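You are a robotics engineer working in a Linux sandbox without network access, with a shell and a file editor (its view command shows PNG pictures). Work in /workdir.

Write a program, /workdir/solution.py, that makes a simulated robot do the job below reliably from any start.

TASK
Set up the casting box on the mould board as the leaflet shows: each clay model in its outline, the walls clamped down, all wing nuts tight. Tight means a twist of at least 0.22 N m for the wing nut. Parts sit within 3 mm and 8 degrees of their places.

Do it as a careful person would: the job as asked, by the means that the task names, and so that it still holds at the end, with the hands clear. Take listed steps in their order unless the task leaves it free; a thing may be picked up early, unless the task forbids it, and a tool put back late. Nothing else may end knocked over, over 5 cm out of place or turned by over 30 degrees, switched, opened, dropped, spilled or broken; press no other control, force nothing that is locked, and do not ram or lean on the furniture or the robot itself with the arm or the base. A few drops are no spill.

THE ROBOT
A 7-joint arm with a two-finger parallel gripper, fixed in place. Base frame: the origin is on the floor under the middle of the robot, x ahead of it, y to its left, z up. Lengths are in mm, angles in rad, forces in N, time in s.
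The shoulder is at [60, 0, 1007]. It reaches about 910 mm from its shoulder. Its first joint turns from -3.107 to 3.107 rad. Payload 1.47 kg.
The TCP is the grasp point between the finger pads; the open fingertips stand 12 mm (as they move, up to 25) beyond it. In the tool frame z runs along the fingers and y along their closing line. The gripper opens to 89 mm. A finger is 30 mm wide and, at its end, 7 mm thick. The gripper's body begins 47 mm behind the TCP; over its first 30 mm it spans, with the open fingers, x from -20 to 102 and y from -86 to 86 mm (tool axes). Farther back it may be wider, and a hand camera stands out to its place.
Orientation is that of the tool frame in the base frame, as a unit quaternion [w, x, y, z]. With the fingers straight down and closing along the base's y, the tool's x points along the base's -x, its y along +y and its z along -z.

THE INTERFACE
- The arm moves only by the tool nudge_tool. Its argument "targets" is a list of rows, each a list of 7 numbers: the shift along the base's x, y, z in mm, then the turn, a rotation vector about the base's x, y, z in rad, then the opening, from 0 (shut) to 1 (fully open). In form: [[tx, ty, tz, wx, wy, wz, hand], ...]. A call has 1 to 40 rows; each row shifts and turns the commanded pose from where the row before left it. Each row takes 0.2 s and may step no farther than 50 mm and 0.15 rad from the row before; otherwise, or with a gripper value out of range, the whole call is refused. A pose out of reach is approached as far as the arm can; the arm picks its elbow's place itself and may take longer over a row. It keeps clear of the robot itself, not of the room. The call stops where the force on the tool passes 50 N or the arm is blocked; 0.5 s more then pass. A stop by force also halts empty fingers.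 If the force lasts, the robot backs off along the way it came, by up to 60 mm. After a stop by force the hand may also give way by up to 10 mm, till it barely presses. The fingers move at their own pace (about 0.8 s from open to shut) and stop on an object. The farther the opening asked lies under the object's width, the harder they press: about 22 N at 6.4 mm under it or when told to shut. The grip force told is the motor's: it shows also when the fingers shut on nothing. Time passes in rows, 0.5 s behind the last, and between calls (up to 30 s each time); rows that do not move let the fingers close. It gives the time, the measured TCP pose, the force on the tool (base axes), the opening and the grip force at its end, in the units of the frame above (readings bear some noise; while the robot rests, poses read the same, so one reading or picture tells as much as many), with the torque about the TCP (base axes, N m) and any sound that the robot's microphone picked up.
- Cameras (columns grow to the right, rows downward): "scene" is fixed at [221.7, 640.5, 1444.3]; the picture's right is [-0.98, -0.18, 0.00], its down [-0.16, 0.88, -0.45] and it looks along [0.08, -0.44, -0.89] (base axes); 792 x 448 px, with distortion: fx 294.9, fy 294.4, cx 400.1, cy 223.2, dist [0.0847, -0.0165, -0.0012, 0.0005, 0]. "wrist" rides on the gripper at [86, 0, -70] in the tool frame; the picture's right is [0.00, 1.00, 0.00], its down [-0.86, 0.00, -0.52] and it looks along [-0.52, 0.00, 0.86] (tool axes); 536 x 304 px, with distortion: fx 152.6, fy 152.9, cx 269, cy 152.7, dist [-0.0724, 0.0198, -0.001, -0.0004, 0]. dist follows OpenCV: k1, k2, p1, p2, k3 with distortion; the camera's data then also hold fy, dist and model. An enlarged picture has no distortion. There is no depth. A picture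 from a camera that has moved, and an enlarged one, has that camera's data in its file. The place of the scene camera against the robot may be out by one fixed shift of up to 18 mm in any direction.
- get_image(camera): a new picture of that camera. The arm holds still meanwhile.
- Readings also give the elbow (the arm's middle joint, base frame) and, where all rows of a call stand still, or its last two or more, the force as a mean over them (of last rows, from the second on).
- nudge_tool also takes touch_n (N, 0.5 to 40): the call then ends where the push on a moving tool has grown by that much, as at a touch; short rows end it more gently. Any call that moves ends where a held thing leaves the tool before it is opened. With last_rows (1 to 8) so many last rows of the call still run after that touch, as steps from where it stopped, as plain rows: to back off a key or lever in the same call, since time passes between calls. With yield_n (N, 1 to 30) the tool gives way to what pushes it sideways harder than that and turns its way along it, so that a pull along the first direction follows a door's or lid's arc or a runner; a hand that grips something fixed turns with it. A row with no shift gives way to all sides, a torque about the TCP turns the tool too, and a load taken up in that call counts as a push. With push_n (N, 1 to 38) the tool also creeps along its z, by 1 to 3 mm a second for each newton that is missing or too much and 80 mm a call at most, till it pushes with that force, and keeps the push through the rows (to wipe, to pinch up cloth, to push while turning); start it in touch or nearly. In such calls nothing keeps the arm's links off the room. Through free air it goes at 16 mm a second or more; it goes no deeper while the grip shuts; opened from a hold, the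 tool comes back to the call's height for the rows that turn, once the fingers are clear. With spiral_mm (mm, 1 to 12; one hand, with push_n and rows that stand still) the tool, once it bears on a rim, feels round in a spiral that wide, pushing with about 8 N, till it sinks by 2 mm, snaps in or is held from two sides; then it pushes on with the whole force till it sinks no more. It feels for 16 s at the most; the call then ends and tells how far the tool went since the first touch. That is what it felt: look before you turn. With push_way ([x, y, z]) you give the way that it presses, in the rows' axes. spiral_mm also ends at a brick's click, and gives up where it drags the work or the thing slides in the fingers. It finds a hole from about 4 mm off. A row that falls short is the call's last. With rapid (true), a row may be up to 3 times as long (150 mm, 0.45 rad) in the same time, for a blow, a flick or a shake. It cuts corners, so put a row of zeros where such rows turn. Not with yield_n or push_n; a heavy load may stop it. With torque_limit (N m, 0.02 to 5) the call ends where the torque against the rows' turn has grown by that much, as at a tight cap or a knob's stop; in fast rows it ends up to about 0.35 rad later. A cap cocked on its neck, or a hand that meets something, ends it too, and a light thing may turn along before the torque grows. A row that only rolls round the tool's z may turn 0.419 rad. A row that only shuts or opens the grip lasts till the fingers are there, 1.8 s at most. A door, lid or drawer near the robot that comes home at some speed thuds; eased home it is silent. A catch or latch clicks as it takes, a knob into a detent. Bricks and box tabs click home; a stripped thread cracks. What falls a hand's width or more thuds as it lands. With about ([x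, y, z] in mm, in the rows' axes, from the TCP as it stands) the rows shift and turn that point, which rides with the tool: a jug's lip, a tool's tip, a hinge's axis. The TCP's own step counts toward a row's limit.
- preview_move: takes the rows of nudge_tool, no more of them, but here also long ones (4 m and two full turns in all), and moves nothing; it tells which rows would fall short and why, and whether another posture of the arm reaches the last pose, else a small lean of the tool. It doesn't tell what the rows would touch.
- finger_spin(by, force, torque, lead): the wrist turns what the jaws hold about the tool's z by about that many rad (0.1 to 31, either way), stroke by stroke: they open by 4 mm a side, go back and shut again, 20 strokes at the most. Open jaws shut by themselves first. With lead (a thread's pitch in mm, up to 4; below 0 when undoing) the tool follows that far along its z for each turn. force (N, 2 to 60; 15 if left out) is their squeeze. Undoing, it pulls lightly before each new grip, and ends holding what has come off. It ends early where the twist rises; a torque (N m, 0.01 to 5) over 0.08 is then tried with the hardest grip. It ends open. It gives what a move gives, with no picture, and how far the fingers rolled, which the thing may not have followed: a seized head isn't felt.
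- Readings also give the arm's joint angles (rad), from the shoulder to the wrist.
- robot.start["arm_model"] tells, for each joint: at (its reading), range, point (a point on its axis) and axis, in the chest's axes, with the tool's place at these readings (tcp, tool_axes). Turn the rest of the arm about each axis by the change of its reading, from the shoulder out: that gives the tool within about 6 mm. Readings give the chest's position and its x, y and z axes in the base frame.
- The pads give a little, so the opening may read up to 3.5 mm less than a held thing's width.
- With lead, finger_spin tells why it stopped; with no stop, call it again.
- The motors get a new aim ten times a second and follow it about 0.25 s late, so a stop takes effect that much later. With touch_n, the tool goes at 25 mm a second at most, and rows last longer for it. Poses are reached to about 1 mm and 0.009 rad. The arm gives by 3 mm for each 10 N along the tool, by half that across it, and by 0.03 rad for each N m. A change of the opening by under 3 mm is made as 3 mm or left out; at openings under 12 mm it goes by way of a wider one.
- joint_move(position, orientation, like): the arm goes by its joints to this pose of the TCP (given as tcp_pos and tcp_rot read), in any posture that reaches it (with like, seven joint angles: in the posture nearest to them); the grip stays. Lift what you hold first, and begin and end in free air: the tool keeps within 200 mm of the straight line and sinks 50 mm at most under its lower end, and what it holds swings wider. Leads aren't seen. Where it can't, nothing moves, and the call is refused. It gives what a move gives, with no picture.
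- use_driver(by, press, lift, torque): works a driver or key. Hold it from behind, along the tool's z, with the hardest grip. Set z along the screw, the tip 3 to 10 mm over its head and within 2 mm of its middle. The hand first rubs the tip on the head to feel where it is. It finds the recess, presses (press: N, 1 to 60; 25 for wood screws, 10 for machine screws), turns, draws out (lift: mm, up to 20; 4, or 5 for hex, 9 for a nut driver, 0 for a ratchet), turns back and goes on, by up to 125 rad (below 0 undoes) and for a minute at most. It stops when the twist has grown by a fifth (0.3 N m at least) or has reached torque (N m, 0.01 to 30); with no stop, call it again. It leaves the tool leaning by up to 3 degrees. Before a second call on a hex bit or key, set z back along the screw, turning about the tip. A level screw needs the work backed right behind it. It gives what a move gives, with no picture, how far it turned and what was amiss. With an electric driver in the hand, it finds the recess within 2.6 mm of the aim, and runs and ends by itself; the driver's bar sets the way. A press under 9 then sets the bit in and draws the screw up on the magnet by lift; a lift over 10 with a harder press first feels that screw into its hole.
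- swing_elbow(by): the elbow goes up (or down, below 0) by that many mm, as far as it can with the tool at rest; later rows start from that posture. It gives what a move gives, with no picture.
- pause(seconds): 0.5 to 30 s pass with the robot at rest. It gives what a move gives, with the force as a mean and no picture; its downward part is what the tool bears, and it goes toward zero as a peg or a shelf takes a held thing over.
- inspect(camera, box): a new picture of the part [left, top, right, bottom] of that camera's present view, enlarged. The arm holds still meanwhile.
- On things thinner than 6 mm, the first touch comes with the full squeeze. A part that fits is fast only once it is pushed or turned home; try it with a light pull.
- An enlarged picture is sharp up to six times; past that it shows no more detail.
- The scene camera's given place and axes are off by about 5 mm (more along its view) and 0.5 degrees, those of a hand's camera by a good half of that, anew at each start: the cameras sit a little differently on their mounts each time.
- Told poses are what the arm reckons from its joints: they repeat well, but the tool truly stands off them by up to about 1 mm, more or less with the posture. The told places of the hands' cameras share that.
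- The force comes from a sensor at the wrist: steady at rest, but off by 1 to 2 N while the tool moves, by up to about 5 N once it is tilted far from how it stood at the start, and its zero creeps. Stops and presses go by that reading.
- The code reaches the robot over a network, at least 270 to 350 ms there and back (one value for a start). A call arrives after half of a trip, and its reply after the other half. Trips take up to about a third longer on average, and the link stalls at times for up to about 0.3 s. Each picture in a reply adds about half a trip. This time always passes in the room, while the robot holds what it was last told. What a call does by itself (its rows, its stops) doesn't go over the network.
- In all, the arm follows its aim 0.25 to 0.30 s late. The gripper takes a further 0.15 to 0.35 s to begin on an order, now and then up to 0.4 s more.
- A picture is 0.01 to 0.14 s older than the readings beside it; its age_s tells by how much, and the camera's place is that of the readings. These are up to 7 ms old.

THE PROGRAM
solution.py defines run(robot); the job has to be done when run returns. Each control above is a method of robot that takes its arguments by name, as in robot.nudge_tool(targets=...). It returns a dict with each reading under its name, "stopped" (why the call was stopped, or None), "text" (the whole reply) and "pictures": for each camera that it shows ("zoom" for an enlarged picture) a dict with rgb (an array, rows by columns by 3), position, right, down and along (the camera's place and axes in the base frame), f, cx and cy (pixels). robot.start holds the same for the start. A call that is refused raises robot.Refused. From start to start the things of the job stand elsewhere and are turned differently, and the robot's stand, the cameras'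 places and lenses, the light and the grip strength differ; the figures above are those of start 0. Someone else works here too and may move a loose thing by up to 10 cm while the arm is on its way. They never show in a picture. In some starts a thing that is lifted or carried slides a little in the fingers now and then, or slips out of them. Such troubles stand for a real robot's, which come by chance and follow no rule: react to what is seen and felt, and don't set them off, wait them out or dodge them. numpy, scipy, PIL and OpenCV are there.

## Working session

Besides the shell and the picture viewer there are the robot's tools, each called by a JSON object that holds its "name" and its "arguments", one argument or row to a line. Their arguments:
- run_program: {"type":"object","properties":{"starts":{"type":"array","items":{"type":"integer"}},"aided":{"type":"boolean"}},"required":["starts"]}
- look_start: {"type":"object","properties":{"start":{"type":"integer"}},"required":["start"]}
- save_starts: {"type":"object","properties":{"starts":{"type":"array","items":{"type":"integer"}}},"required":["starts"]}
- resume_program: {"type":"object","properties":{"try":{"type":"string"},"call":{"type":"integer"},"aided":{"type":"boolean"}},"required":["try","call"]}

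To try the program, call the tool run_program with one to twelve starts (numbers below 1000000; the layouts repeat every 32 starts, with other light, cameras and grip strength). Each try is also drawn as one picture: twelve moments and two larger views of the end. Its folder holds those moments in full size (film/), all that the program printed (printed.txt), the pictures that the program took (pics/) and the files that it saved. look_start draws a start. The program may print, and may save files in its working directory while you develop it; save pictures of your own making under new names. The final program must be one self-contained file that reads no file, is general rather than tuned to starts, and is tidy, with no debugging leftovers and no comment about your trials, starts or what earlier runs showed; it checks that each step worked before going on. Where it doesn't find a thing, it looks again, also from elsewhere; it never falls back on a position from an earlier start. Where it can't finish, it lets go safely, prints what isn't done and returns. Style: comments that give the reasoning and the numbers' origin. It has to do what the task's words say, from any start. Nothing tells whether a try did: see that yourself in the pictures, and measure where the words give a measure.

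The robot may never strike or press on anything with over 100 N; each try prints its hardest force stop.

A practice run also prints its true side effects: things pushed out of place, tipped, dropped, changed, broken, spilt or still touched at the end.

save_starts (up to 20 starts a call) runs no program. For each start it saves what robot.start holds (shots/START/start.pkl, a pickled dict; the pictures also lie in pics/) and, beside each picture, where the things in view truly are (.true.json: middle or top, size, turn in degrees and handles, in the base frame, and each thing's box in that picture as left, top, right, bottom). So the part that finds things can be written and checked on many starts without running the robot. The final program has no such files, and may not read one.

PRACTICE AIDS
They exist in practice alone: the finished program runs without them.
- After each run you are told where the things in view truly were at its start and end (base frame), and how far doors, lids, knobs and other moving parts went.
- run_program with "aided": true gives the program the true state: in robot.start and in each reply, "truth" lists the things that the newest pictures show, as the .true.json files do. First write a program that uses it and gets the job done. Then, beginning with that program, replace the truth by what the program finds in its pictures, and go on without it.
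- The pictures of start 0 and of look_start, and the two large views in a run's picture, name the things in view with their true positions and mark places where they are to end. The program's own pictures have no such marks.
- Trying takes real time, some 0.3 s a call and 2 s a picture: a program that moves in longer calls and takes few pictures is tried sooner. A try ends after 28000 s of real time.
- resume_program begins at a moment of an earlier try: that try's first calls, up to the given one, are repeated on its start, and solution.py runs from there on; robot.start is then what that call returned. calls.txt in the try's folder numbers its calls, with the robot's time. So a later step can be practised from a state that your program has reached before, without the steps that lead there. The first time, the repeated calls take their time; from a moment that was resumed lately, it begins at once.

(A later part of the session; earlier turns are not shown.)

{"name": "run_program", "arguments": {
  "starts": [69,71,72,73,74,75],
  "aided": true
}}

```text
start 69: the program crashed; ended at 205 s after 83 calls; force stops 0; side effects: none; picture: runs/032_start69/film.png
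truly, at the start (base frame, mm): owl model middle [662.0, -322.0, 749.0], turned -150.0 degrees; bear model middle [384.0, -467.0, 749.0], turned -123.0 degrees; pig model middle [341.0, -295.0, 748.0], turned -130.0 degrees; paw model middle [622.0, -114.0, 748.0], turned -103.0 degrees; heart model middle [474.0, -345.0, 748.0], turned 49.0 degrees; leaf model middle [376.0, -406.0, 748.0], turned -101.0 degrees; long mould wall middle [369.0, 254.0, 772.0], turned -92.0 degrees; short mould wall middle [277.0, 257.0, 772.0], turned -92.0 degrees; clamp bar middle [517.0, 267.0, 746.0], turned 98.0 degrees; long mould wall middle [415.0, 253.0, 772.0], turned -92.0 degrees; short mould wall middle [323.0, 256.0, 772.0], turned -92.0 degrees; clamp bar middle [684.0, 329.0, 746.0], turned 101.0 degrees; thick washer middle [368.0, -222.0, 744.0], turned -98.0 degrees; thick washer middle [635.0, -28.0, 744.0], turned 115.0 degrees; thick washer middle [553.0, -304.0, 744.0], turned 102.0 degrees; thick washer middle [443.0, -419.0, 744.0], turned -141.0 degrees
truly, at the end (base frame, mm): owl model middle [473.0, 10.0, 767.0], turned -90.0 degrees; bear model middle [473.0, -50.0, 767.0], turned -90.0 degrees; pig model middle [408.0, -242.0, 747.0], turned -15.0 degrees; paw model middle [622.0, -114.0, 748.0], turned -103.0 degrees; heart model middle [474.0, -345.0, 748.0], turned 49.0 degrees; leaf model middle [376.0, -406.0, 748.0], turned -101.0 degrees; long mould wall middle [369.0, 254.0, 772.0], turned -92.0 degrees; short mould wall middle [277.0, 257.0, 772.0], turned -92.0 degrees; clamp bar middle [517.0, 267.0, 746.0], turned 98.0 degrees; long mould wall middle [415.0, 253.0, 772.0], turned -92.0 degrees; short mould wall middle [323.0, 256.0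, 772.0], turned -92.0 degrees; clamp bar middle [684.0, 329.0, 746.0], turned 101.0 degrees; thick washer middle [368.0, -222.0, 744.0], turned -98.0 degrees; thick washer middle [635.0, -28.0, 744.0], turned 115.0 degrees; thick washer middle [553.0, -304.0, 744.0], turned 102.0 degrees; wing nut middle [284.0, -164.0, 748.0], turned -23.0 degrees
Traceback (most recent call last):
  File "solution.py", line 2330, in run
    try: _run(_Spy(robot))
         ~~~~^^^^^^^^^^^^^
  File "solution.py", line 2408, in _run
    if not _try(j,kind,place) and kind not in MODELS:
           ~~~~^^^^^^^^^^^^^^
  File "solution.py", line 2375, in _try
    try: j.persist(j.install,kind,place);return True
         ~~~~~~~~~^^^^^^^^^^^^^^^^^^^^^^
  File "solution.py", line 2342, in _persist
    if step(*arguments): return
       ~~~~^^^^^^^^^^^^
  File "solution.py", line 2276, in g
    pre=(s.hold,a[0].T.copy() if a and hasattr(a[0],'kind') else None);r=f(s,*a,**k);after(s,r,pre,*a,**k);return r
                                                                         ~^^^^^^^^^^
  File "solution.py", line 2159, in install
    thing = self.find(kind, goals[0][:3, 3])
  File "solution.py", line 2354, in _find_once
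    thing=_S['last']=_find0(self,kind,near)
                     ~~~~~~^^^^^^^^^^^^^^^^
  File "solution.py", line 1658, in find
    if self.locate(thing):
       ~~~~~~~~~~~^^^^^^^
  File "solution.py", line 2283, in _locate
    _S.setdefault('locates',[]).append((_S['calls'],s.bench.things.index(t),{k:v for k,v in _state(s).items() if k not in('pictures','ground')}));return _loc(s,t)
                                                                                                                                                         ~~~~^^^^^
  File "solution.py", line 2276, in g
    pre=(s.hold,a[0].T.copy() if a and hasattr(a[0],'kind') else None);r=f(s,*a,**k);after(s,r,pre,*a,**k);return r
                                                                                     ~~~~~^^^^^^^^^^^^^^^^
  File "solution.py", line 2280, in <lambda>
    _wrap('locate',lambda s,r,p,t:_log('locate',t.kind,r,t.centre,'moved %.1f'%np.linalg.norm(t.T[:3,3]-p[1][:3,3]),'lean %.0f'%np.degrees(lean_of(t.T))+' ASKEW'*t.askew,'merit',_S.pop('merit',None),'r %.0f'%s.arm.radius(t.centre)))
                                                                                                                                                         ~~~~~~~~^~~~~~~~
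TypeError: can't multiply sequence by non-int of type 'numpy.bool'

start 71: the program crashed; ended at 473 s after 190 calls; force stops 0; side effects: none; picture: runs/032_start71/film.png
truly, at the start (base frame, mm): owl model middle [746.0, 125.0, 749.0], turned 41.0 degrees; bear model middle [606.0, 142.0, 749.0], turned -103.0 degrees; pig model middle [704.0, 56.0, 748.0], turned -161.0 degrees; paw model middle [537.0, 100.0, 748.0], turned 57.0 degrees; heart model middle [664.0, -4.0, 748.0], turned 10.0 degrees; leaf model middle [733.0, -88.0, 748.0], turned 163.0 degrees; long mould wall middle [193.0, 511.0, 772.0], turned -19.0 degrees; short mould wall middle [163.0, 424.0, 772.0], turned -19.0 degrees; clamp bar middle [303.0, 604.0, 746.0], turned -41.0 degrees; long mould wall middle [208.0, 554.0, 772.0], turned -19.0 degrees; short mould wall middle [178.0, 467.0, 772.0], turned -19.0 degrees; clamp bar middle [417.0, 608.0, 746.0], turned -51.0 degrees; thick washer middle [627.0, 444.0, 744.0], turned 121.0 degrees; thick washer middle [466.0, 59.0, 744.0], turned 132.0 degrees; thick washer middle [575.0, -31.0, 744.0], turned 118.0 degrees; wing nut middle [849.0, 150.0, 748.0], turned -26.0 degrees
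truly, at the end (base frame, mm): owl model middle [433.0, 377.0, 767.0], turned -45.0 degrees; bear model middle [476.0, 334.0, 767.0], turned -45.0 degrees; pig model middle [517.0, 292.0, 766.0], turned -45.0 degrees; paw model middle [388.0, 332.0, 766.0], turned -45.0 degrees; heart model middle [429.0, 288.0, 766.0], turned -45.0 degrees; leaf model middle [472.0, 245.0, 766.0], turned 133.0 degrees; long mould wall middle [503.0, 362.0, 778.0], turned 135.0 degrees; short mould wall middle [523.0, 240.0, 778.0], turned -135.0 degrees; clamp bar middle [303.0, 604.0, 746.0], turned -41.0 degrees; long mould wall middle [401.0, 261.0, 778.0], turned 135.0 degrees; short mould wall middle [276.0, 422.0, 754.0], turned -110.0 degrees; clamp bar middle [417.0, 608.0, 746.0], turned -51.0 degrees; thick washer middle [627.0, 444.0, 744.0], turned 121.0 degrees; thick washer middle [821.0, 67.0, 744.0], turned 40.0 degrees; thick washer middle [466.0, 59.0, 744.0], turned 132.0 degrees; thick washer middle [575.0, -31.0, 744.0], turned 118.0 degrees
Traceback (most recent call last):
  File "solution.py", line 2330, in run
    try: _run(_Spy(robot))
         ~~~~^^^^^^^^^^^^^
  File "solution.py", line 2408, in _run
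    if not _try(j,kind,place) and kind not in MODELS:
           ~~~~^^^^^^^^^^^^^^
  File "solution.py", line 2375, in _try
    try: j.persist(j.install,kind,place);return True
         ~~~~~~~~~^^^^^^^^^^^^^^^^^^^^^^
  File "solution.py", line 2342, in _persist
    if step(*arguments): return
       ~~~~^^^^^^^^^^^^
  File "solution.py", line 2276, in g
    pre=(s.hold,a[0].T.copy() if a and hasattr(a[0],'kind') else None);r=f(s,*a,**k);after(s,r,pre,*a,**k);return r
                                                                         ~^^^^^^^^^^
  File "solution.py", line 2159, in install
    thing = self.find(kind, goals[0][:3, 3])
  File "solution.py", line 2354, in _find_once
    thing=_S['last']=_find0(self,kind,near)
                     ~~~~~~^^^^^^^^^^^^^^^^
  File "solution.py", line 1658, in find
    if self.locate(thing):
       ~~~~~~~~~~~^^^^^^^
  File "solution.py", line 2283, in _locate
    _S.setdefault('locates',[]).append((_S['calls'],s.bench.things.index(t),{k:v for k,v in _state(s).items() if k not in('pictures','ground')}));return _loc(s,t)
                                                                                                                                                         ~~~~^^^^^
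  File "solution.py", line 2276, in g
    pre=(s.hold,a[0].T.copy() if a and hasattr(a[0],'kind') else None);r=f(s,*a,**k);after(s,r,pre,*a,**k);return r
                                                                                     ~~~~~^^^^^^^^^^^^^^^^
  File "solution.py", line 2280, in <lambda>
    _wrap('locate',lambda s,r,p,t:_log('locate',t.kind,r,t.centre,'moved %.1f'%np.linalg.norm(t.T[:3,3]-p[1][:3,3]),'lean %.0f'%np.degrees(lean_of(t.T))+' ASKEW'*t.askew,'merit',_S.pop('merit',None),'r %.0f'%s.arm.radius(t.centre)))
                                                                                                                                                         ~~~~~~~~^~~~~~~~
TypeError: can't multiply sequence by non-int of type 'numpy.bool'

start 72: the program crashed; ended at 454 s after 170 calls; force stops 0; side effects: none; picture: runs/032_start72/film.png
truly, at the start (base frame, mm): owl model middle [561.0, 405.0, 749.0], turned 89.0 degrees; bear model middle [368.0, 155.0, 749.0], turned 16.0 degrees; pig model middle [520.0, 195.0, 748.0], turned 179.0 degrees; paw model middle [557.0, 126.0, 748.0], turned -43.0 degrees; heart model middle [464.0, 38.0, 748.0], turned 89.0 degrees; leaf model middle [654.0, 368.0, 748.0], turned 149.0 degrees; long mould wall middle [52.0, 536.0, 772.0], turned -45.0 degrees; short mould wall middle [-13.0, 471.0, 772.0], turned -45.0 degrees; clamp bar middle [97.0, 676.0, 746.0], turned -41.0 degrees; long mould wall middle [84.0, 569.0, 772.0], turned -45.0 degrees; short mould wall middle [19.0, 504.0, 772.0], turned -45.0 degrees; clamp bar middle [227.0, 813.0, 746.0], turned -61.0 degrees; thick washer middle [440.0, 553.0, 744.0], turned 18.0 degrees; thick washer middle [412.0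, 197.0, 744.0], turned 90.0 degrees; thick washer middle [708.0, 306.0, 744.0], turned 65.0 degrees; thick washer middle [667.0, 131.0, 744.0], turned -125.0 degrees
truly, at the end (base frame, mm): owl model middle [292.0, 447.0, 767.0], turned -45.0 degrees; bear model middle [334.0, 405.0, 767.0], turned -45.0 degrees; pig model middle [376.0, 362.0, 766.0], turned -45.0 degrees; paw model middle [247.0, 402.0, 766.0], turned -45.0 degrees; heart model middle [288.0, 359.0, 766.0], turned -45.0 degrees; leaf model middle [332.0, 317.0, 766.0], turned 135.0 degrees; long mould wall middle [255.0, 326.0, 778.0], turned -45.0 degrees; short mould wall middle [-13.0, 471.0, 772.0], turned -45.0 degrees; clamp bar middle [97.0, 676.0, 746.0], turned -41.0 degrees; long mould wall middle [362.0, 432.0, 778.0], turned -45.0 degrees; short mould wall middle [364.0, 332.0, 809.0], turned -126.0 degrees; clamp bar middle [227.0, 813.0, 746.0], turned -61.0 degrees; thick washer middle [440.0, 553.0, 744.0], turned 18.0 degrees; thick washer middle [412.0, 197.0, 744.0], turned 90.0 degrees; thick washer middle [708.0, 306.0, 744.0], turned 65.0 degrees; thick washer middle [667.0, 131.0, 744.0], turned -125.0 degrees
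Traceback (most recent call last):
  File "solution.py", line 2330, in run
    try: _run(_Spy(robot))
         ~~~~^^^^^^^^^^^^^
  File "solution.py", line 2408, in _run
    if not _try(j,kind,place) and kind not in MODELS:
           ~~~~^^^^^^^^^^^^^^
  File "solution.py", line 2375, in _try
    try: j.persist(j.install,kind,place);return True
         ~~~~~~~~~^^^^^^^^^^^^^^^^^^^^^^
  File "solution.py", line 2342, in _persist
    if step(*arguments): return
       ~~~~^^^^^^^^^^^^
  File "solution.py", line 2276, in g
    pre=(s.hold,a[0].T.copy() if a and hasattr(a[0],'kind') else None);r=f(s,*a,**k);after(s,r,pre,*a,**k);return r
                                                                         ~^^^^^^^^^^
  File "solution.py", line 2159, in install
    thing = self.find(kind, goals[0][:3, 3])
  File "solution.py", line 2354, in _find_once
    thing=_S['last']=_find0(self,kind,near)
                     ~~~~~~^^^^^^^^^^^^^^^^
  File "solution.py", line 1658, in find
    if self.locate(thing):
       ~~~~~~~~~~~^^^^^^^
  File "solution.py", line 2283, in _locate
    _S.setdefault('locates',[]).append((_S['calls'],s.bench.things.index(t),{k:v for k,v in _state(s).items() if k not in('pictures','ground')}));return _loc(s,t)
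                                                                                                                                                         ~~~~^^^^^
  File "solution.py", line 2276, in g
    pre=(s.hold,a[0].T.copy() if a and hasattr(a[0],'kind') else None);r=f(s,*a,**k);after(s,r,pre,*a,**k);return r
                                                                                     ~~~~~^^^^^^^^^^^^^^^^
  File "solution.py", line 2280, in <lambda>
    _wrap('locate',lambda s,r,p,t:_log('locate',t.kind,r,t.centre,'moved %.1f'%np.linalg.norm(t.T[:3,3]-p[1][:3,3]),'lean %.0f'%np.degrees(lean_of(t.T))+' ASKEW'*t.askew,'merit',_S.pop('merit',None),'r %.0f'%s.arm.radius(t.centre)))
                                                                                                                                                         ~~~~~~~~^~~~~~~~
TypeError: can't multiply sequence by non-int of type 'numpy.bool'

start 73: the program crashed; ended at 390 s after 153 calls; force stops 0; side effects: none; picture: runs/032_start73/film.png
truly, at the start (base frame, mm): owl model middle [393.0, -115.0, 749.0], turned 137.0 degrees; bear model middle [243.0, -228.0, 749.0], turned -109.0 degrees; pig model middle [336.0, -210.0, 748.0], turned 179.0 degrees; paw model middle [605.0, -65.0, 748.0], turned -151.0 degrees; heart model middle [483.0, -363.0, 748.0], turned 141.0 degrees; leaf model middle [550.0, -322.0, 748.0], turned -175.0 degrees; long mould wall middle [328.0, 367.0, 772.0], turned -88.0 degrees; short mould wall middle [236.0, 363.0, 772.0], turned -88.0 degrees; clamp bar middle [606.0, 328.0, 746.0], turned 92.0 degrees; long mould wall middle [374.0, 368.0, 772.0], turned -88.0 degrees; short mould wall middle [282.0, 365.0, 772.0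], turned -88.0 degrees; clamp bar middle [488.0, 354.0, 746.0], turned -119.0 degrees; thick washer middle [575.0, 125.0, 744.0], turned -132.0 degrees; thick washer middle [471.0, -167.0, 744.0], turned 87.0 degrees; thick washer middle [467.0, -282.0, 744.0], turned -139.0 degrees; thick washer middle [545.0, -41.0, 744.0], turned 148.0 degrees
truly, at the end (base frame, mm): owl model middle [423.0, 110.0, 767.0], turned -90.0 degrees; bear model middle [423.0, 50.0, 767.0], turned -90.0 degrees; pig model middle [423.0, -10.0, 766.0], turned -90.0 degrees; paw model middle [359.0, 110.0, 766.0], turned -90.0 degrees; heart model middle [357.0, 50.0, 766.0], turned -90.0 degrees; leaf model middle [358.0, -10.0, 766.0], turned -90.0 degrees; long mould wall middle [328.0, 367.0, 772.0], turned -88.0 degrees; short mould wall middle [236.0, 363.0, 772.0], turned -88.0 degrees; clamp bar middle [606.0, 328.0, 746.0], turned 92.0 degrees; long mould wall middle [400.0, 286.0, 762.0], turned -93.0 degrees; short mould wall middle [282.0, 365.0, 772.0], turned -88.0 degrees; clamp bar middle [488.0, 354.0, 746.0], turned -119.0 degrees; thick washer middle [575.0, 125.0, 744.0], turned -132.0 degrees; thick washer middle [471.0, -167.0, 744.0], turned 87.0 degrees; thick washer middle [467.0, -282.0, 744.0], turned -139.0 degrees; thick washer middle [545.0, -41.0, 744.0], turned 148.0 degrees
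Traceback (most recent call last):
  File "solution.py", line 2330, in run
    try: _run(_Spy(robot))
         ~~~~^^^^^^^^^^^^^
  File "solution.py", line 2408, in _run
    if not _try(j,kind,place) and kind not in MODELS:
           ~~~~^^^^^^^^^^^^^^
  File "solution.py", line 2375, in _try
    try: j.persist(j.install,kind,place);return True
         ~~~~~~~~~^^^^^^^^^^^^^^^^^^^^^^
  File "solution.py", line 2342, in _persist
    if step(*arguments): return
       ~~~~^^^^^^^^^^^^
  File "solution.py", line 2276, in g
    pre=(s.hold,a[0].T.copy() if a and hasattr(a[0],'kind') else None);r=f(s,*a,**k);after(s,r,pre,*a,**k);return r
                                                                         ~^^^^^^^^^^
  File "solution.py", line 2159, in install
    thing = self.find(kind, goals[0][:3, 3])
  File "solution.py", line 2354, in _find_once
    thing=_S['last']=_find0(self,kind,near)
                     ~~~~~~^^^^^^^^^^^^^^^^
  File "solution.py", line 1658, in find
    if self.locate(thing):
       ~~~~~~~~~~~^^^^^^^
  File "solution.py", line 2283, in _locate
    _S.setdefault('locates',[]).append((_S['calls'],s.bench.things.index(t),{k:v for k,v in _state(s).items() if k not in('pictures','ground')}));return _loc(s,t)
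                                                                                                                                                         ~~~~^^^^^
  File "solution.py", line 2276, in g
    pre=(s.hold,a[0].T.copy() if a and hasattr(a[0],'kind') else None);r=f(s,*a,**k);after(s,r,pre,*a,**k);return r
                                                                                     ~~~~~^^^^^^^^^^^^^^^^
  File "solution.py", line 2280, in <lambda>
    _wrap('locate',lambda s,r,p,t:_log('locate',t.kind,r,t.centre,'moved %.1f'%np.linalg.norm(t.T[:3,3]-p[1][:3,3]),'lean %.0f'%np.degrees(lean_of(t.T))+' ASKEW'*t.askew,'merit',_S.pop('merit',None),'r %.0f'%s.arm.radius(t.centre)))
                                                                                                                                                         ~~~~~~~~^~~~~~~~
TypeError: can't multiply sequence by non-int of type 'numpy.bool'

start 74: the program crashed; ended at 213 s after 88 calls; force stops 0; side effects: none; picture: runs/032_start74/film.png
truly, at the start (base frame, mm): owl model middle [388.0, -469.0, 749.0], turned 174.0 degrees; bear model middle [429.0, -308.0, 749.0], turned -150.0 degrees; pig model middle [519.0, -409.0, 748.0], turned 9.0 degrees; paw model middle [411.0, -207.0, 748.0], turned -22.0 degrees; heart model middle [436.0, -406.0, 748.0], turned -82.0 degrees; leaf model middle [304.0, -468.0, 748.0], turned -125.0 degrees; long mould wall middle [416.0, 336.0, 772.0], turned -108.0 degrees; short mould wall middle [329.0, 365.0, 772.0], turned -108.0 degrees; clamp bar middle [700.0, 365.0, 746.0], turned 49.0 degrees; long mould wall middle [460.0, 322.0, 772.0], turned -108.0 degrees; short mould wall middle [373.0, 351.0, 772.0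], turned -108.0 degrees; clamp bar middle [542.0, 309.0, 746.0], turned 92.0 degrees; thick washer middle [277.0, 60.0, 744.0], turned 37.0 degrees; thick washer middle [560.0, -291.0, 744.0], turned -155.0 degrees; thick washer middle [296.0, -265.0, 744.0], turned 24.0 degrees; thick washer middle [631.0, -309.0, 744.0], turned -70.0 degrees
truly, at the end (base frame, mm): owl model middle [471.0, 60.0, 767.0], turned -90.0 degrees; bear model middle [482.0, -126.0, 767.0], turned -115.0 degrees; pig model middle [519.0, -409.0, 748.0], turned 9.0 degrees; paw model middle [411.0, -207.0, 748.0], turned -22.0 degrees; heart model middle [436.0, -406.0, 748.0], turned -82.0 degrees; leaf model middle [304.0, -468.0, 748.0], turned -125.0 degrees; long mould wall middle [416.0, 336.0, 772.0], turned -108.0 degrees; short mould wall middle [329.0, 365.0, 772.0], turned -108.0 degrees; clamp bar middle [700.0, 365.0, 746.0], turned 49.0 degrees; long mould wall middle [460.0, 322.0, 772.0], turned -108.0 degrees; short mould wall middle [373.0, 351.0, 772.0], turned -108.0 degrees; clamp bar middle [542.0, 309.0, 746.0], turned 92.0 degrees; thick washer middle [277.0, 60.0, 744.0], turned 37.0 degrees; thick washer middle [560.0, -291.0, 744.0], turned -155.0 degrees; thick washer middle [296.0, -265.0, 744.0], turned 24.0 degrees; thick washer middle [631.0, -309.0, 744.0], turned -70.0 degrees
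Traceback (most recent call last):
  File "solution.py", line 2330, in run
    try: _run(_Spy(robot))
         ~~~~^^^^^^^^^^^^^
  File "solution.py", line 2408, in _run
    if not _try(j,kind,place) and kind not in MODELS:
           ~~~~^^^^^^^^^^^^^^
  File "solution.py", line 2375, in _try
    try: j.persist(j.install,kind,place);return True
         ~~~~~~~~~^^^^^^^^^^^^^^^^^^^^^^
  File "solution.py", line 2342, in _persist
    if step(*arguments): return
       ~~~~^^^^^^^^^^^^
  File "solution.py", line 2276, in g
    pre=(s.hold,a[0].T.copy() if a and hasattr(a[0],'kind') else None);r=f(s,*a,**k);after(s,r,pre,*a,**k);return r
                                                                         ~^^^^^^^^^^
  File "solution.py", line 2159, in install
    thing = self.find(kind, goals[0][:3, 3])
  File "solution.py", line 2354, in _find_once
    thing=_S['last']=_find0(self,kind,near)
                     ~~~~~~^^^^^^^^^^^^^^^^
  File "solution.py", line 1658, in find
    if self.locate(thing):
       ~~~~~~~~~~~^^^^^^^
  File "solution.py", line 2283, in _locate
    _S.setdefault('locates',[]).append((_S['calls'],s.bench.things.index(t),{k:v for k,v in _state(s).items() if k not in('pictures','ground')}));return _loc(s,t)
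                                                                                                                                                         ~~~~^^^^^
  File "solution.py", line 2276, in g
    pre=(s.hold,a[0].T.copy() if a and hasattr(a[0],'kind') else None);r=f(s,*a,**k);after(s,r,pre,*a,**k);return r
                                                                                     ~~~~~^^^^^^^^^^^^^^^^
  File "solution.py", line 2280, in <lambda>
    _wrap('locate',lambda s,r,p,t:_log('locate',t.kind,r,t.centre,'moved %.1f'%np.linalg.norm(t.T[:3,3]-p[1][:3,3]),'lean %.0f'%np.degrees(lean_of(t.T))+' ASKEW'*t.askew,'merit',_S.pop('merit',None),'r %.0f'%s.arm.radius(t.centre)))
                                                                                                                                                         ~~~~~~~~^~~~~~~~
TypeError: can't multiply sequence by non-int of type 'numpy.bool'

start 75: the program crashed; ended at 238 s after 91 calls; force stops 0; side effects: none; picture: runs/032_start75/film.png
truly, at the start (base frame, mm): owl model middle [652.0, 389.0, 749.0], turned -133.0 degrees; bear model middle [410.0, 136.0, 749.0], turned 111.0 degrees; pig model middle [517.0, 249.0, 748.0], turned 135.0 degrees; paw model middle [692.0, 255.0, 748.0], turned -106.0 degrees; heart model middle [240.0, 294.0, 748.0], turned 166.0 degrees; leaf model middle [475.0, 95.0, 748.0], turned 167.0 degrees; long mould wall middle [46.0, 644.0, 772.0], turned -48.0 degrees; short mould wall middle [-23.0, 583.0, 772.0], turned -48.0 degrees; clamp bar middle [137.0, 731.0, 746.0], turned 142.0 degrees; long mould wall middle [80.0, 675.0, 772.0], turned -48.0 degrees; short mould wall middle [11.0, 614.0, 772.0], turned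 -48.0 degrees; clamp bar middle [325.0, 715.0, 746.0], turned -47.0 degrees; thick washer middle [655.0, 61.0, 744.0], turned 28.0 degrees; thick washer middle [443.0, 591.0, 744.0], turned -7.0 degrees; thick washer middle [713.0, 347.0, 744.0], turned -121.0 degrees; thick washer middle [575.0, 78.0, 744.0], turned -119.0 degrees
truly, at the end (base frame, mm): owl model middle [292.0, 518.0, 767.0], turned -45.0 degrees; bear model middle [334.0, 476.0, 767.0], turned -45.0 degrees; pig model middle [376.0, 433.0, 766.0], turned -45.0 degrees; paw model middle [655.0, 290.0, 748.0], turned -91.0 degrees; heart model middle [240.0, 294.0, 748.0], turned 166.0 degrees; leaf model middle [475.0, 95.0, 748.0], turned 167.0 degrees; long mould wall middle [46.0, 644.0, 772.0], turned -48.0 degrees; short mould wall middle [-23.0, 583.0, 772.0], turned -48.0 degrees; clamp bar middle [137.0, 731.0, 746.0], turned 142.0 degrees; long mould wall middle [80.0, 675.0, 772.0], turned -48.0 degrees; short mould wall middle [11.0, 614.0, 772.0], turned -48.0 degrees; clamp bar middle [325.0, 715.0, 746.0], turned -47.0 degrees; thick washer middle [655.0, 61.0, 744.0], turned 28.0 degrees; thick washer middle [443.0, 591.0, 744.0], turned -7.0 degrees; thick washer middle [713.0, 347.0, 744.0], turned -121.0 degrees; thick washer middle [575.0, 78.0, 744.0], turned -119.0 degrees
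Traceback (most recent call last):
  File "solution.py", line 2330, in run
    try: _run(_Spy(robot))
         ~~~~^^^^^^^^^^^^^
  File "solution.py", line 2408, in _run
    if not _try(j,kind,place) and kind not in MODELS:
           ~~~~^^^^^^^^^^^^^^
  File "solution.py", line 2375, in _try
    try: j.persist(j.install,kind,place);return True
         ~~~~~~~~~^^^^^^^^^^^^^^^^^^^^^^
  File "solution.py", line 2342, in _persist
    if step(*arguments): return
       ~~~~^^^^^^^^^^^^
  File "solution.py", line 2276, in g
    pre=(s.hold,a[0].T.copy() if a and hasattr(a[0],'kind') else None);r=f(s,*a,**k);after(s,r,pre,*a,**k);return r
                                                                         ~^^^^^^^^^^
  File "solution.py", line 2159, in install
    thing = self.find(kind, goals[0][:3, 3])
  File "solution.py", line 2354, in _find_once
    thing=_S['last']=_find0(self,kind,near)
                     ~~~~~~^^^^^^^^^^^^^^^^
  File "solution.py", line 1658, in find
    if self.locate(thing):
       ~~~~~~~~~~~^^^^^^^
  File "solution.py", line 2283, in _locate
    _S.setdefault('locates',[]).append((_S['calls'],s.bench.things.index(t),{k:v for k,v in _state(s).items() if k not in('pictures','ground')}));return _loc(s,t)
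                                                                                                                                                         ~~~~^^^^^
  File "solution.py", line 2276, in g
    pre=(s.hold,a[0].T.copy() if a and hasattr(a[0],'kind') else None);r=f(s,*a,**k);after(s,r,pre,*a,**k);return r
                                                                                     ~~~~~^^^^^^^^^^^^^^^^
  File "solution.py", line 2280, in <lambda>
    _wrap('locate',lambda s,r,p,t:_log('locate',t.kind,r,t.centre,'moved %.1f'%np.linalg.norm(t.T[:3,3]-p[1][:3,3]),'lean %.0f'%np.degrees(lean_of(t.T))+' ASKEW'*t.askew,'merit',_S.pop('merit',None),'r %.0f'%s.arm.radius(t.centre)))
                                                                                                                                                         ~~~~~~~~^~~~~~~~
TypeError: can't multiply sequence by non-int of type 'numpy.bool'
```

```bash
cd /workdir && cat mk.sh && cat dev/dbg.py && wc -l dev/p*.py && grep -n "askew" dev/p*.py
```

```text
cd /workdir; cat dev/p[0-9].py ${1:+dev/$1.py} > solution.py; python3 -c "import solution"


# ---- development trace ----
import pickle,time as _time,traceback
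np.set_printoptions(precision=1,suppress=True,linewidth=220)
_S=dict(calls=0,t=0,shots=[],job=None,states={},depth=0)
class _Spy:
    def __init__(s,r): s.r=r;s.start=r.start;s.Refused=r.Refused
    def __getattr__(s,n):
        def f(**k):
            d=getattr(s.r,n)(**k);_S['calls']+=1;_S['t']=d.get('t',_S['t']);st=d.get('stopped');_S['truth']=d.get('truth')
            extra=[l for l in d['text'].split('\n') if any(w in l for w in('sound','heard','spiral','felt','short','reach','thud','crack','click'))]
            if n!='inspect' and (extra or (st and 'as much as was asked' not in st and 'by the amount asked' not in st) or 'push_n' in k): _log('  !',n,{a:b for a,b in k.items() if a!='targets'} if n=='nudge_tool' else '',(st or '')[:160],[e[:200] for e in extra if e[:30]!=(st or '')[:30]],'gap',d.get('finger_gap'),'F',d.get('force'))
            return d
        return f
def _log(*a):
    with open('log.txt','a') as f: print('%4d %4.0f'%(_S['calls'],_S['t']),*a,file=f)
def _d(A,B,axes=np.eye(3)): return difference(A,B,axes)*[1,1,1,57.3,57.3,57.3]
def _state(j): return dict(c=j.correction,B=j.bench.board,things=[(t.kind,t.T.copy(),t.placed) for t in j.bench.things],rack=[T for _,T in j.bench.rack],ground=cv2.convexHull(j.bench.ground.astype(np.float32))[:,0],mount=j.mount,ceiling=j.ceiling,aim=j.arm.aim,hand=j.arm.hand,pictures={k:{a:b for a,b in v.items() if a!='rgb'} for k,v in j.pictures.items()})
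def _wrap(name,after):
    f=getattr(Job,name)
    def g(s,*a,**k):
        pre=(s.hold,a[0].T.copy() if a and hasattr(a[0],'kind') else None);r=f(s,*a,**k);after(s,r,pre,*a,**k);return r
    setattr(Job,name,g)
_wrap('calibrate',lambda s,r,p,*a:_log('cal',s.correction[:3,3],np.degrees(rotvec(s.correction)).round(2).tolist(),s.bench.board[:3,3],'%.2f'%np.degrees(yaw_of(s.bench.board))))
_wrap('survey',lambda s,r,p,*a,**k:(_log('survey missing',s.missing()),_S['states'].setdefault('survey',_state(s))))
_wrap('locate',lambda s,r,p,t:_log('locate',t.kind,r,t.centre,'moved %.1f'%np.linalg.norm(t.T[:3,3]-p[1][:3,3]),'lean %.0f'%np.degrees(lean_of(t.T))+' ASKEW'*t.askew,'merit',_S.pop('merit',None),'r %.0f'%s.arm.radius(t.centre)))
_loc=Job.locate
def _locate(s,t):
    _S.setdefault('locates',[]).append((_S['calls'],s.bench.things.index(t),{k:v for k,v in _state(s).items() if k not in('pictures','ground')}));return _loc(s,t)
Job.locate=_locate
_exa=Job.examine
def _examine(s,t,spot):
    _S.setdefault('examines',[]).append((_S['calls'],s.bench.things.index(t),spot,{k:v for k,v in _state(s).items() if k not in('pictures','ground')}))
    _S['sups']=[];_S['cov']=None;r=_exa(s,t,spot)
    _log('  examine',spot.round(),r,'sups',_S['sups'],'cov',_S['cov']);return r
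Job.examine=_examine
_cov=Patches.covered
def _covered(s,T):
    r=_cov(s,T);_S['cov']='%.2f'%r.mean() if len(r) else None;return r
Patches.covered=_covered
_wrap('pick',lambda s,r,p,t,g:_log('pick',t.kind,'w %.1f gap %.1f play %.1f'%(g.width,s.arm.gap,(g.gap-g.width)/2),'polar',s.arm.polar(g.T)[3:].round(2).tolist(),'J3 %.2f'%s.arm.joints[2]))
_wrap('measure_hold',lambda s,r,p:_log(' hold',_d(s.hold,p[0]),'sup %.2f'%r.support))
_wrap('lower',lambda s,r,p,T,st,to,*a:_log('  lower %.1f'%r,bool(s.arm.stopped),'err',_d(s.arm.T,s.arm.aim)[[0,1,5]].round(2).tolist()) if s.held else (_log('  lower(pick) %.1f'%r) if s.arm.stopped else None))
_wrap('seat',lambda s,r,p,g:_log(' seated',_d(s.arm.T@s.hold,g,g[:3,:3]),'F',s.arm.force))
_wrap('sits',lambda s,r,p,t,*a:_log(' sits',t.kind,r,_S.get('fit')) if not (r and a) else None)
_wrap('review',lambda s,r,p:_log(' review',r))
_wrap('shove',lambda s,r,p,t:_log(' shove',t.kind,r,t.centre))
_wrap('take_anew',lambda s,r,p,*a:_log(' anew gap',s.arm.gap))
_wrap('set_aside',lambda s,r,p:_log(' aside',s.arm.T[:3,3]))
_wrap('stand_up',lambda s,r,p,n,g:_log(' stood',n.centre,s.arm.joints))
_wrap('screw_on',lambda s,r,p,pl:(_log('== screwed'),_S['states'].update({_S['calls']:_state(s)})))
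_wrap('turn_nut',lambda s,r,p,n,a,pace,**k:_S.setdefault('tw',[]).append(('%.2f'%s.arm.torque[2] if abs(a)<1 else '|' if r else '~')) if k.get('torque_limit')!=SNUG else _log('  turn %.2f'%a,r,'z %.2f'%(n.T[2,3]-s.bench.board[2,3]-66),'tcp %.1f'%(s.arm.T[2,3]-s.bench.board[2,3]),'gap',s.arm.gap,'F',s.arm.force,'M %.2f'%s.arm.torque[2]))
_wrap('reach_nut',lambda s,r,p,n:_log('reach nut z %.2f'%(n.T[2,3]-s.bench.board[2,3]-66),_d(n.T,p[1]),'M %.2f'%s.arm.torque[2]))
_wrap('tighten',lambda s,r,p,pl,*a:(_log('== tight',a,'z %.2f'%(s.bench.part_at('nut',pl).T[2,3]-s.bench.board[2,3]-66),'twists',' '.join(_S.pop('tw',[]))),_S['states'].update({_S['calls']:_state(s)})))
def _inst(s,r,p,k,pl):
    if _S['calls'] not in _S['states']:
        _S['states'][_S['calls']]=_state(s)
        if r: _log('== installed',k)
_wrap('install',_inst)
def _look(s,pic,p,pts): _S['shots'].append(dict(call=_S['calls'],jpg=cv2.imencode('.jpg',pic.rgb,[cv2.IMWRITE_JPEG_QUALITY,92,cv2.IMWRITE_JPEG_SAMPLING_FACTOR,cv2.IMWRITE_JPEG_SAMPLING_FACTOR_444])[1],truth=_S.get('truth'),f=pic.f,centre=pic.centre,told=pic.told,T=s.arm.T,gap=s.arm.gap,hold=s.hold if s.held else None,kind=s.held and s.held.kind))
_wrap('look',_look)
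_find=Search.find
def _f(s,*a,**k):
    r=_find(s,*a,**k);_S['merit']=sorted(_S.get('merit',[])+[round(float(x[0]),2) for x in r])[::-1][:2];return r
Search.find=_f
_refine=refine
def refine(sh,T,*a,**k):
    r=_refine(sh,T,*a,**k)
    if len(a[0])>1: _S.setdefault('sups',[]).append('%.2f/%.0f'%(r.support,np.degrees(lean_of(r.T))))
    _S['fit']='%s sup %.2f'%(_d(r.T,T),r.support);return r
_F=Failed.__init__
def _fi(s,*a): _F(s,*a);_log('  FAILED',*a)
Failed.__init__=_fi
_run=run
def run(robot):
    try: _run(_Spy(robot))
    finally:
        _log('end, cpu %.0f'%_time.process_time());pickle.dump(dict(locates=_S.get('locates'),examines=_S.get('examines'),shots=_S['shots'],states=_S['states']),open('trace.pkl','wb'))
   368 dev/p1.py
   134 dev/p2.py
   183 dev/p3.py
   312 dev/p4.py
   251 dev/p5.py
   174 dev/p6.py
   239 dev/p7.py
   363 dev/p8.py
   229 dev/p9.py
  2253 total
dev/p5.py:23:    def __init__(self, kind, T, askew=False):
dev/p5.py:24:        self.kind, self.shape, self.T, self.askew = kind, SHAPES[kind], T, askew
dev/p5.py:228:    """Grasps of any part that stands out, for what lies hemmed in or askew: it may turn as the jaws shut."""
dev/p5.py:239:            skew = abs(z[upper][y[upper].argmax()] - z[upper][y[upper].argmin()]) / max(width, 4) * thing.askew
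dev/p5.py:246:    if thing.askew and np.linalg.norm(turn) < 0.7:    # so far the hand can tilt with it
dev/p6.py:74:        def free(T):    # it isn't known to 25 mm how far down a thing hangs that was taken askew
dev/p6.py:75:            return heights.room(self.moving_points(T)) > (35 if self.held and self.held.askew else 10)
dev/p6.py:127:            self.held, thing.T, thing.askew = None, shifted(thing.T, -UP * max(fall, 0)), True
dev/p6.py:129:        if arm.gap < self.width - 6 and not thing.askew:
dev/p7.py:152:                bench.things.append(Thing(kind, flat(*spot) @ pose(-SHAPES[kind].middle), askew=True))
dev/p7.py:169:        if not thing.askew and not thing.bad_grasps:
dev/p7.py:223:        thing.askew = moved > 2.5 + RELIEF * face_down(thing)
dev/p7.py:224:        if thing.askew:
dev/p8.py:52:        if thing.askew:
dev/p8.py:112:            for margin in (55, 32, 10)[not thing.askew:]:
dev/p8.py:121:        best = [] if thing.askew else itertools.islice(filter(promising, spots()), 3)
dev/p8.py:131:        if early > RELIEF + 2 and not self.held.askew:
dev/p8.py:144:        if not self.held.askew:
dev/p8.py:152:        arm, askew, tool = self.arm, self.held.askew, self.righted()
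dev/p8.py:159:        self.put_down(self.go_to_spot(poses_at, lambda T: shifted(T, UP * (40 if askew else 25))), 7, 0)
dev/p8.py:160:        if askew:    # going straight up, a leaning finger would push it back
dev/p8.py:167:            if across and on_edge(thing) and not thing.askew:    # it would be tilted, and topple when let go
dev/p8.py:223:        if not thing.askew and (self.fetch(thing) or not on_edge(thing) and self.shove(thing)):
dev/p9.py:137:        if not thing.askew and (offs < ARRIVED.get(kind, (1.5, 1.5, 1.5, 0.03, 0.03, 0.07))).all(1).any():
dev/p9.py:191:            part.placed, part.askew = False, True
```

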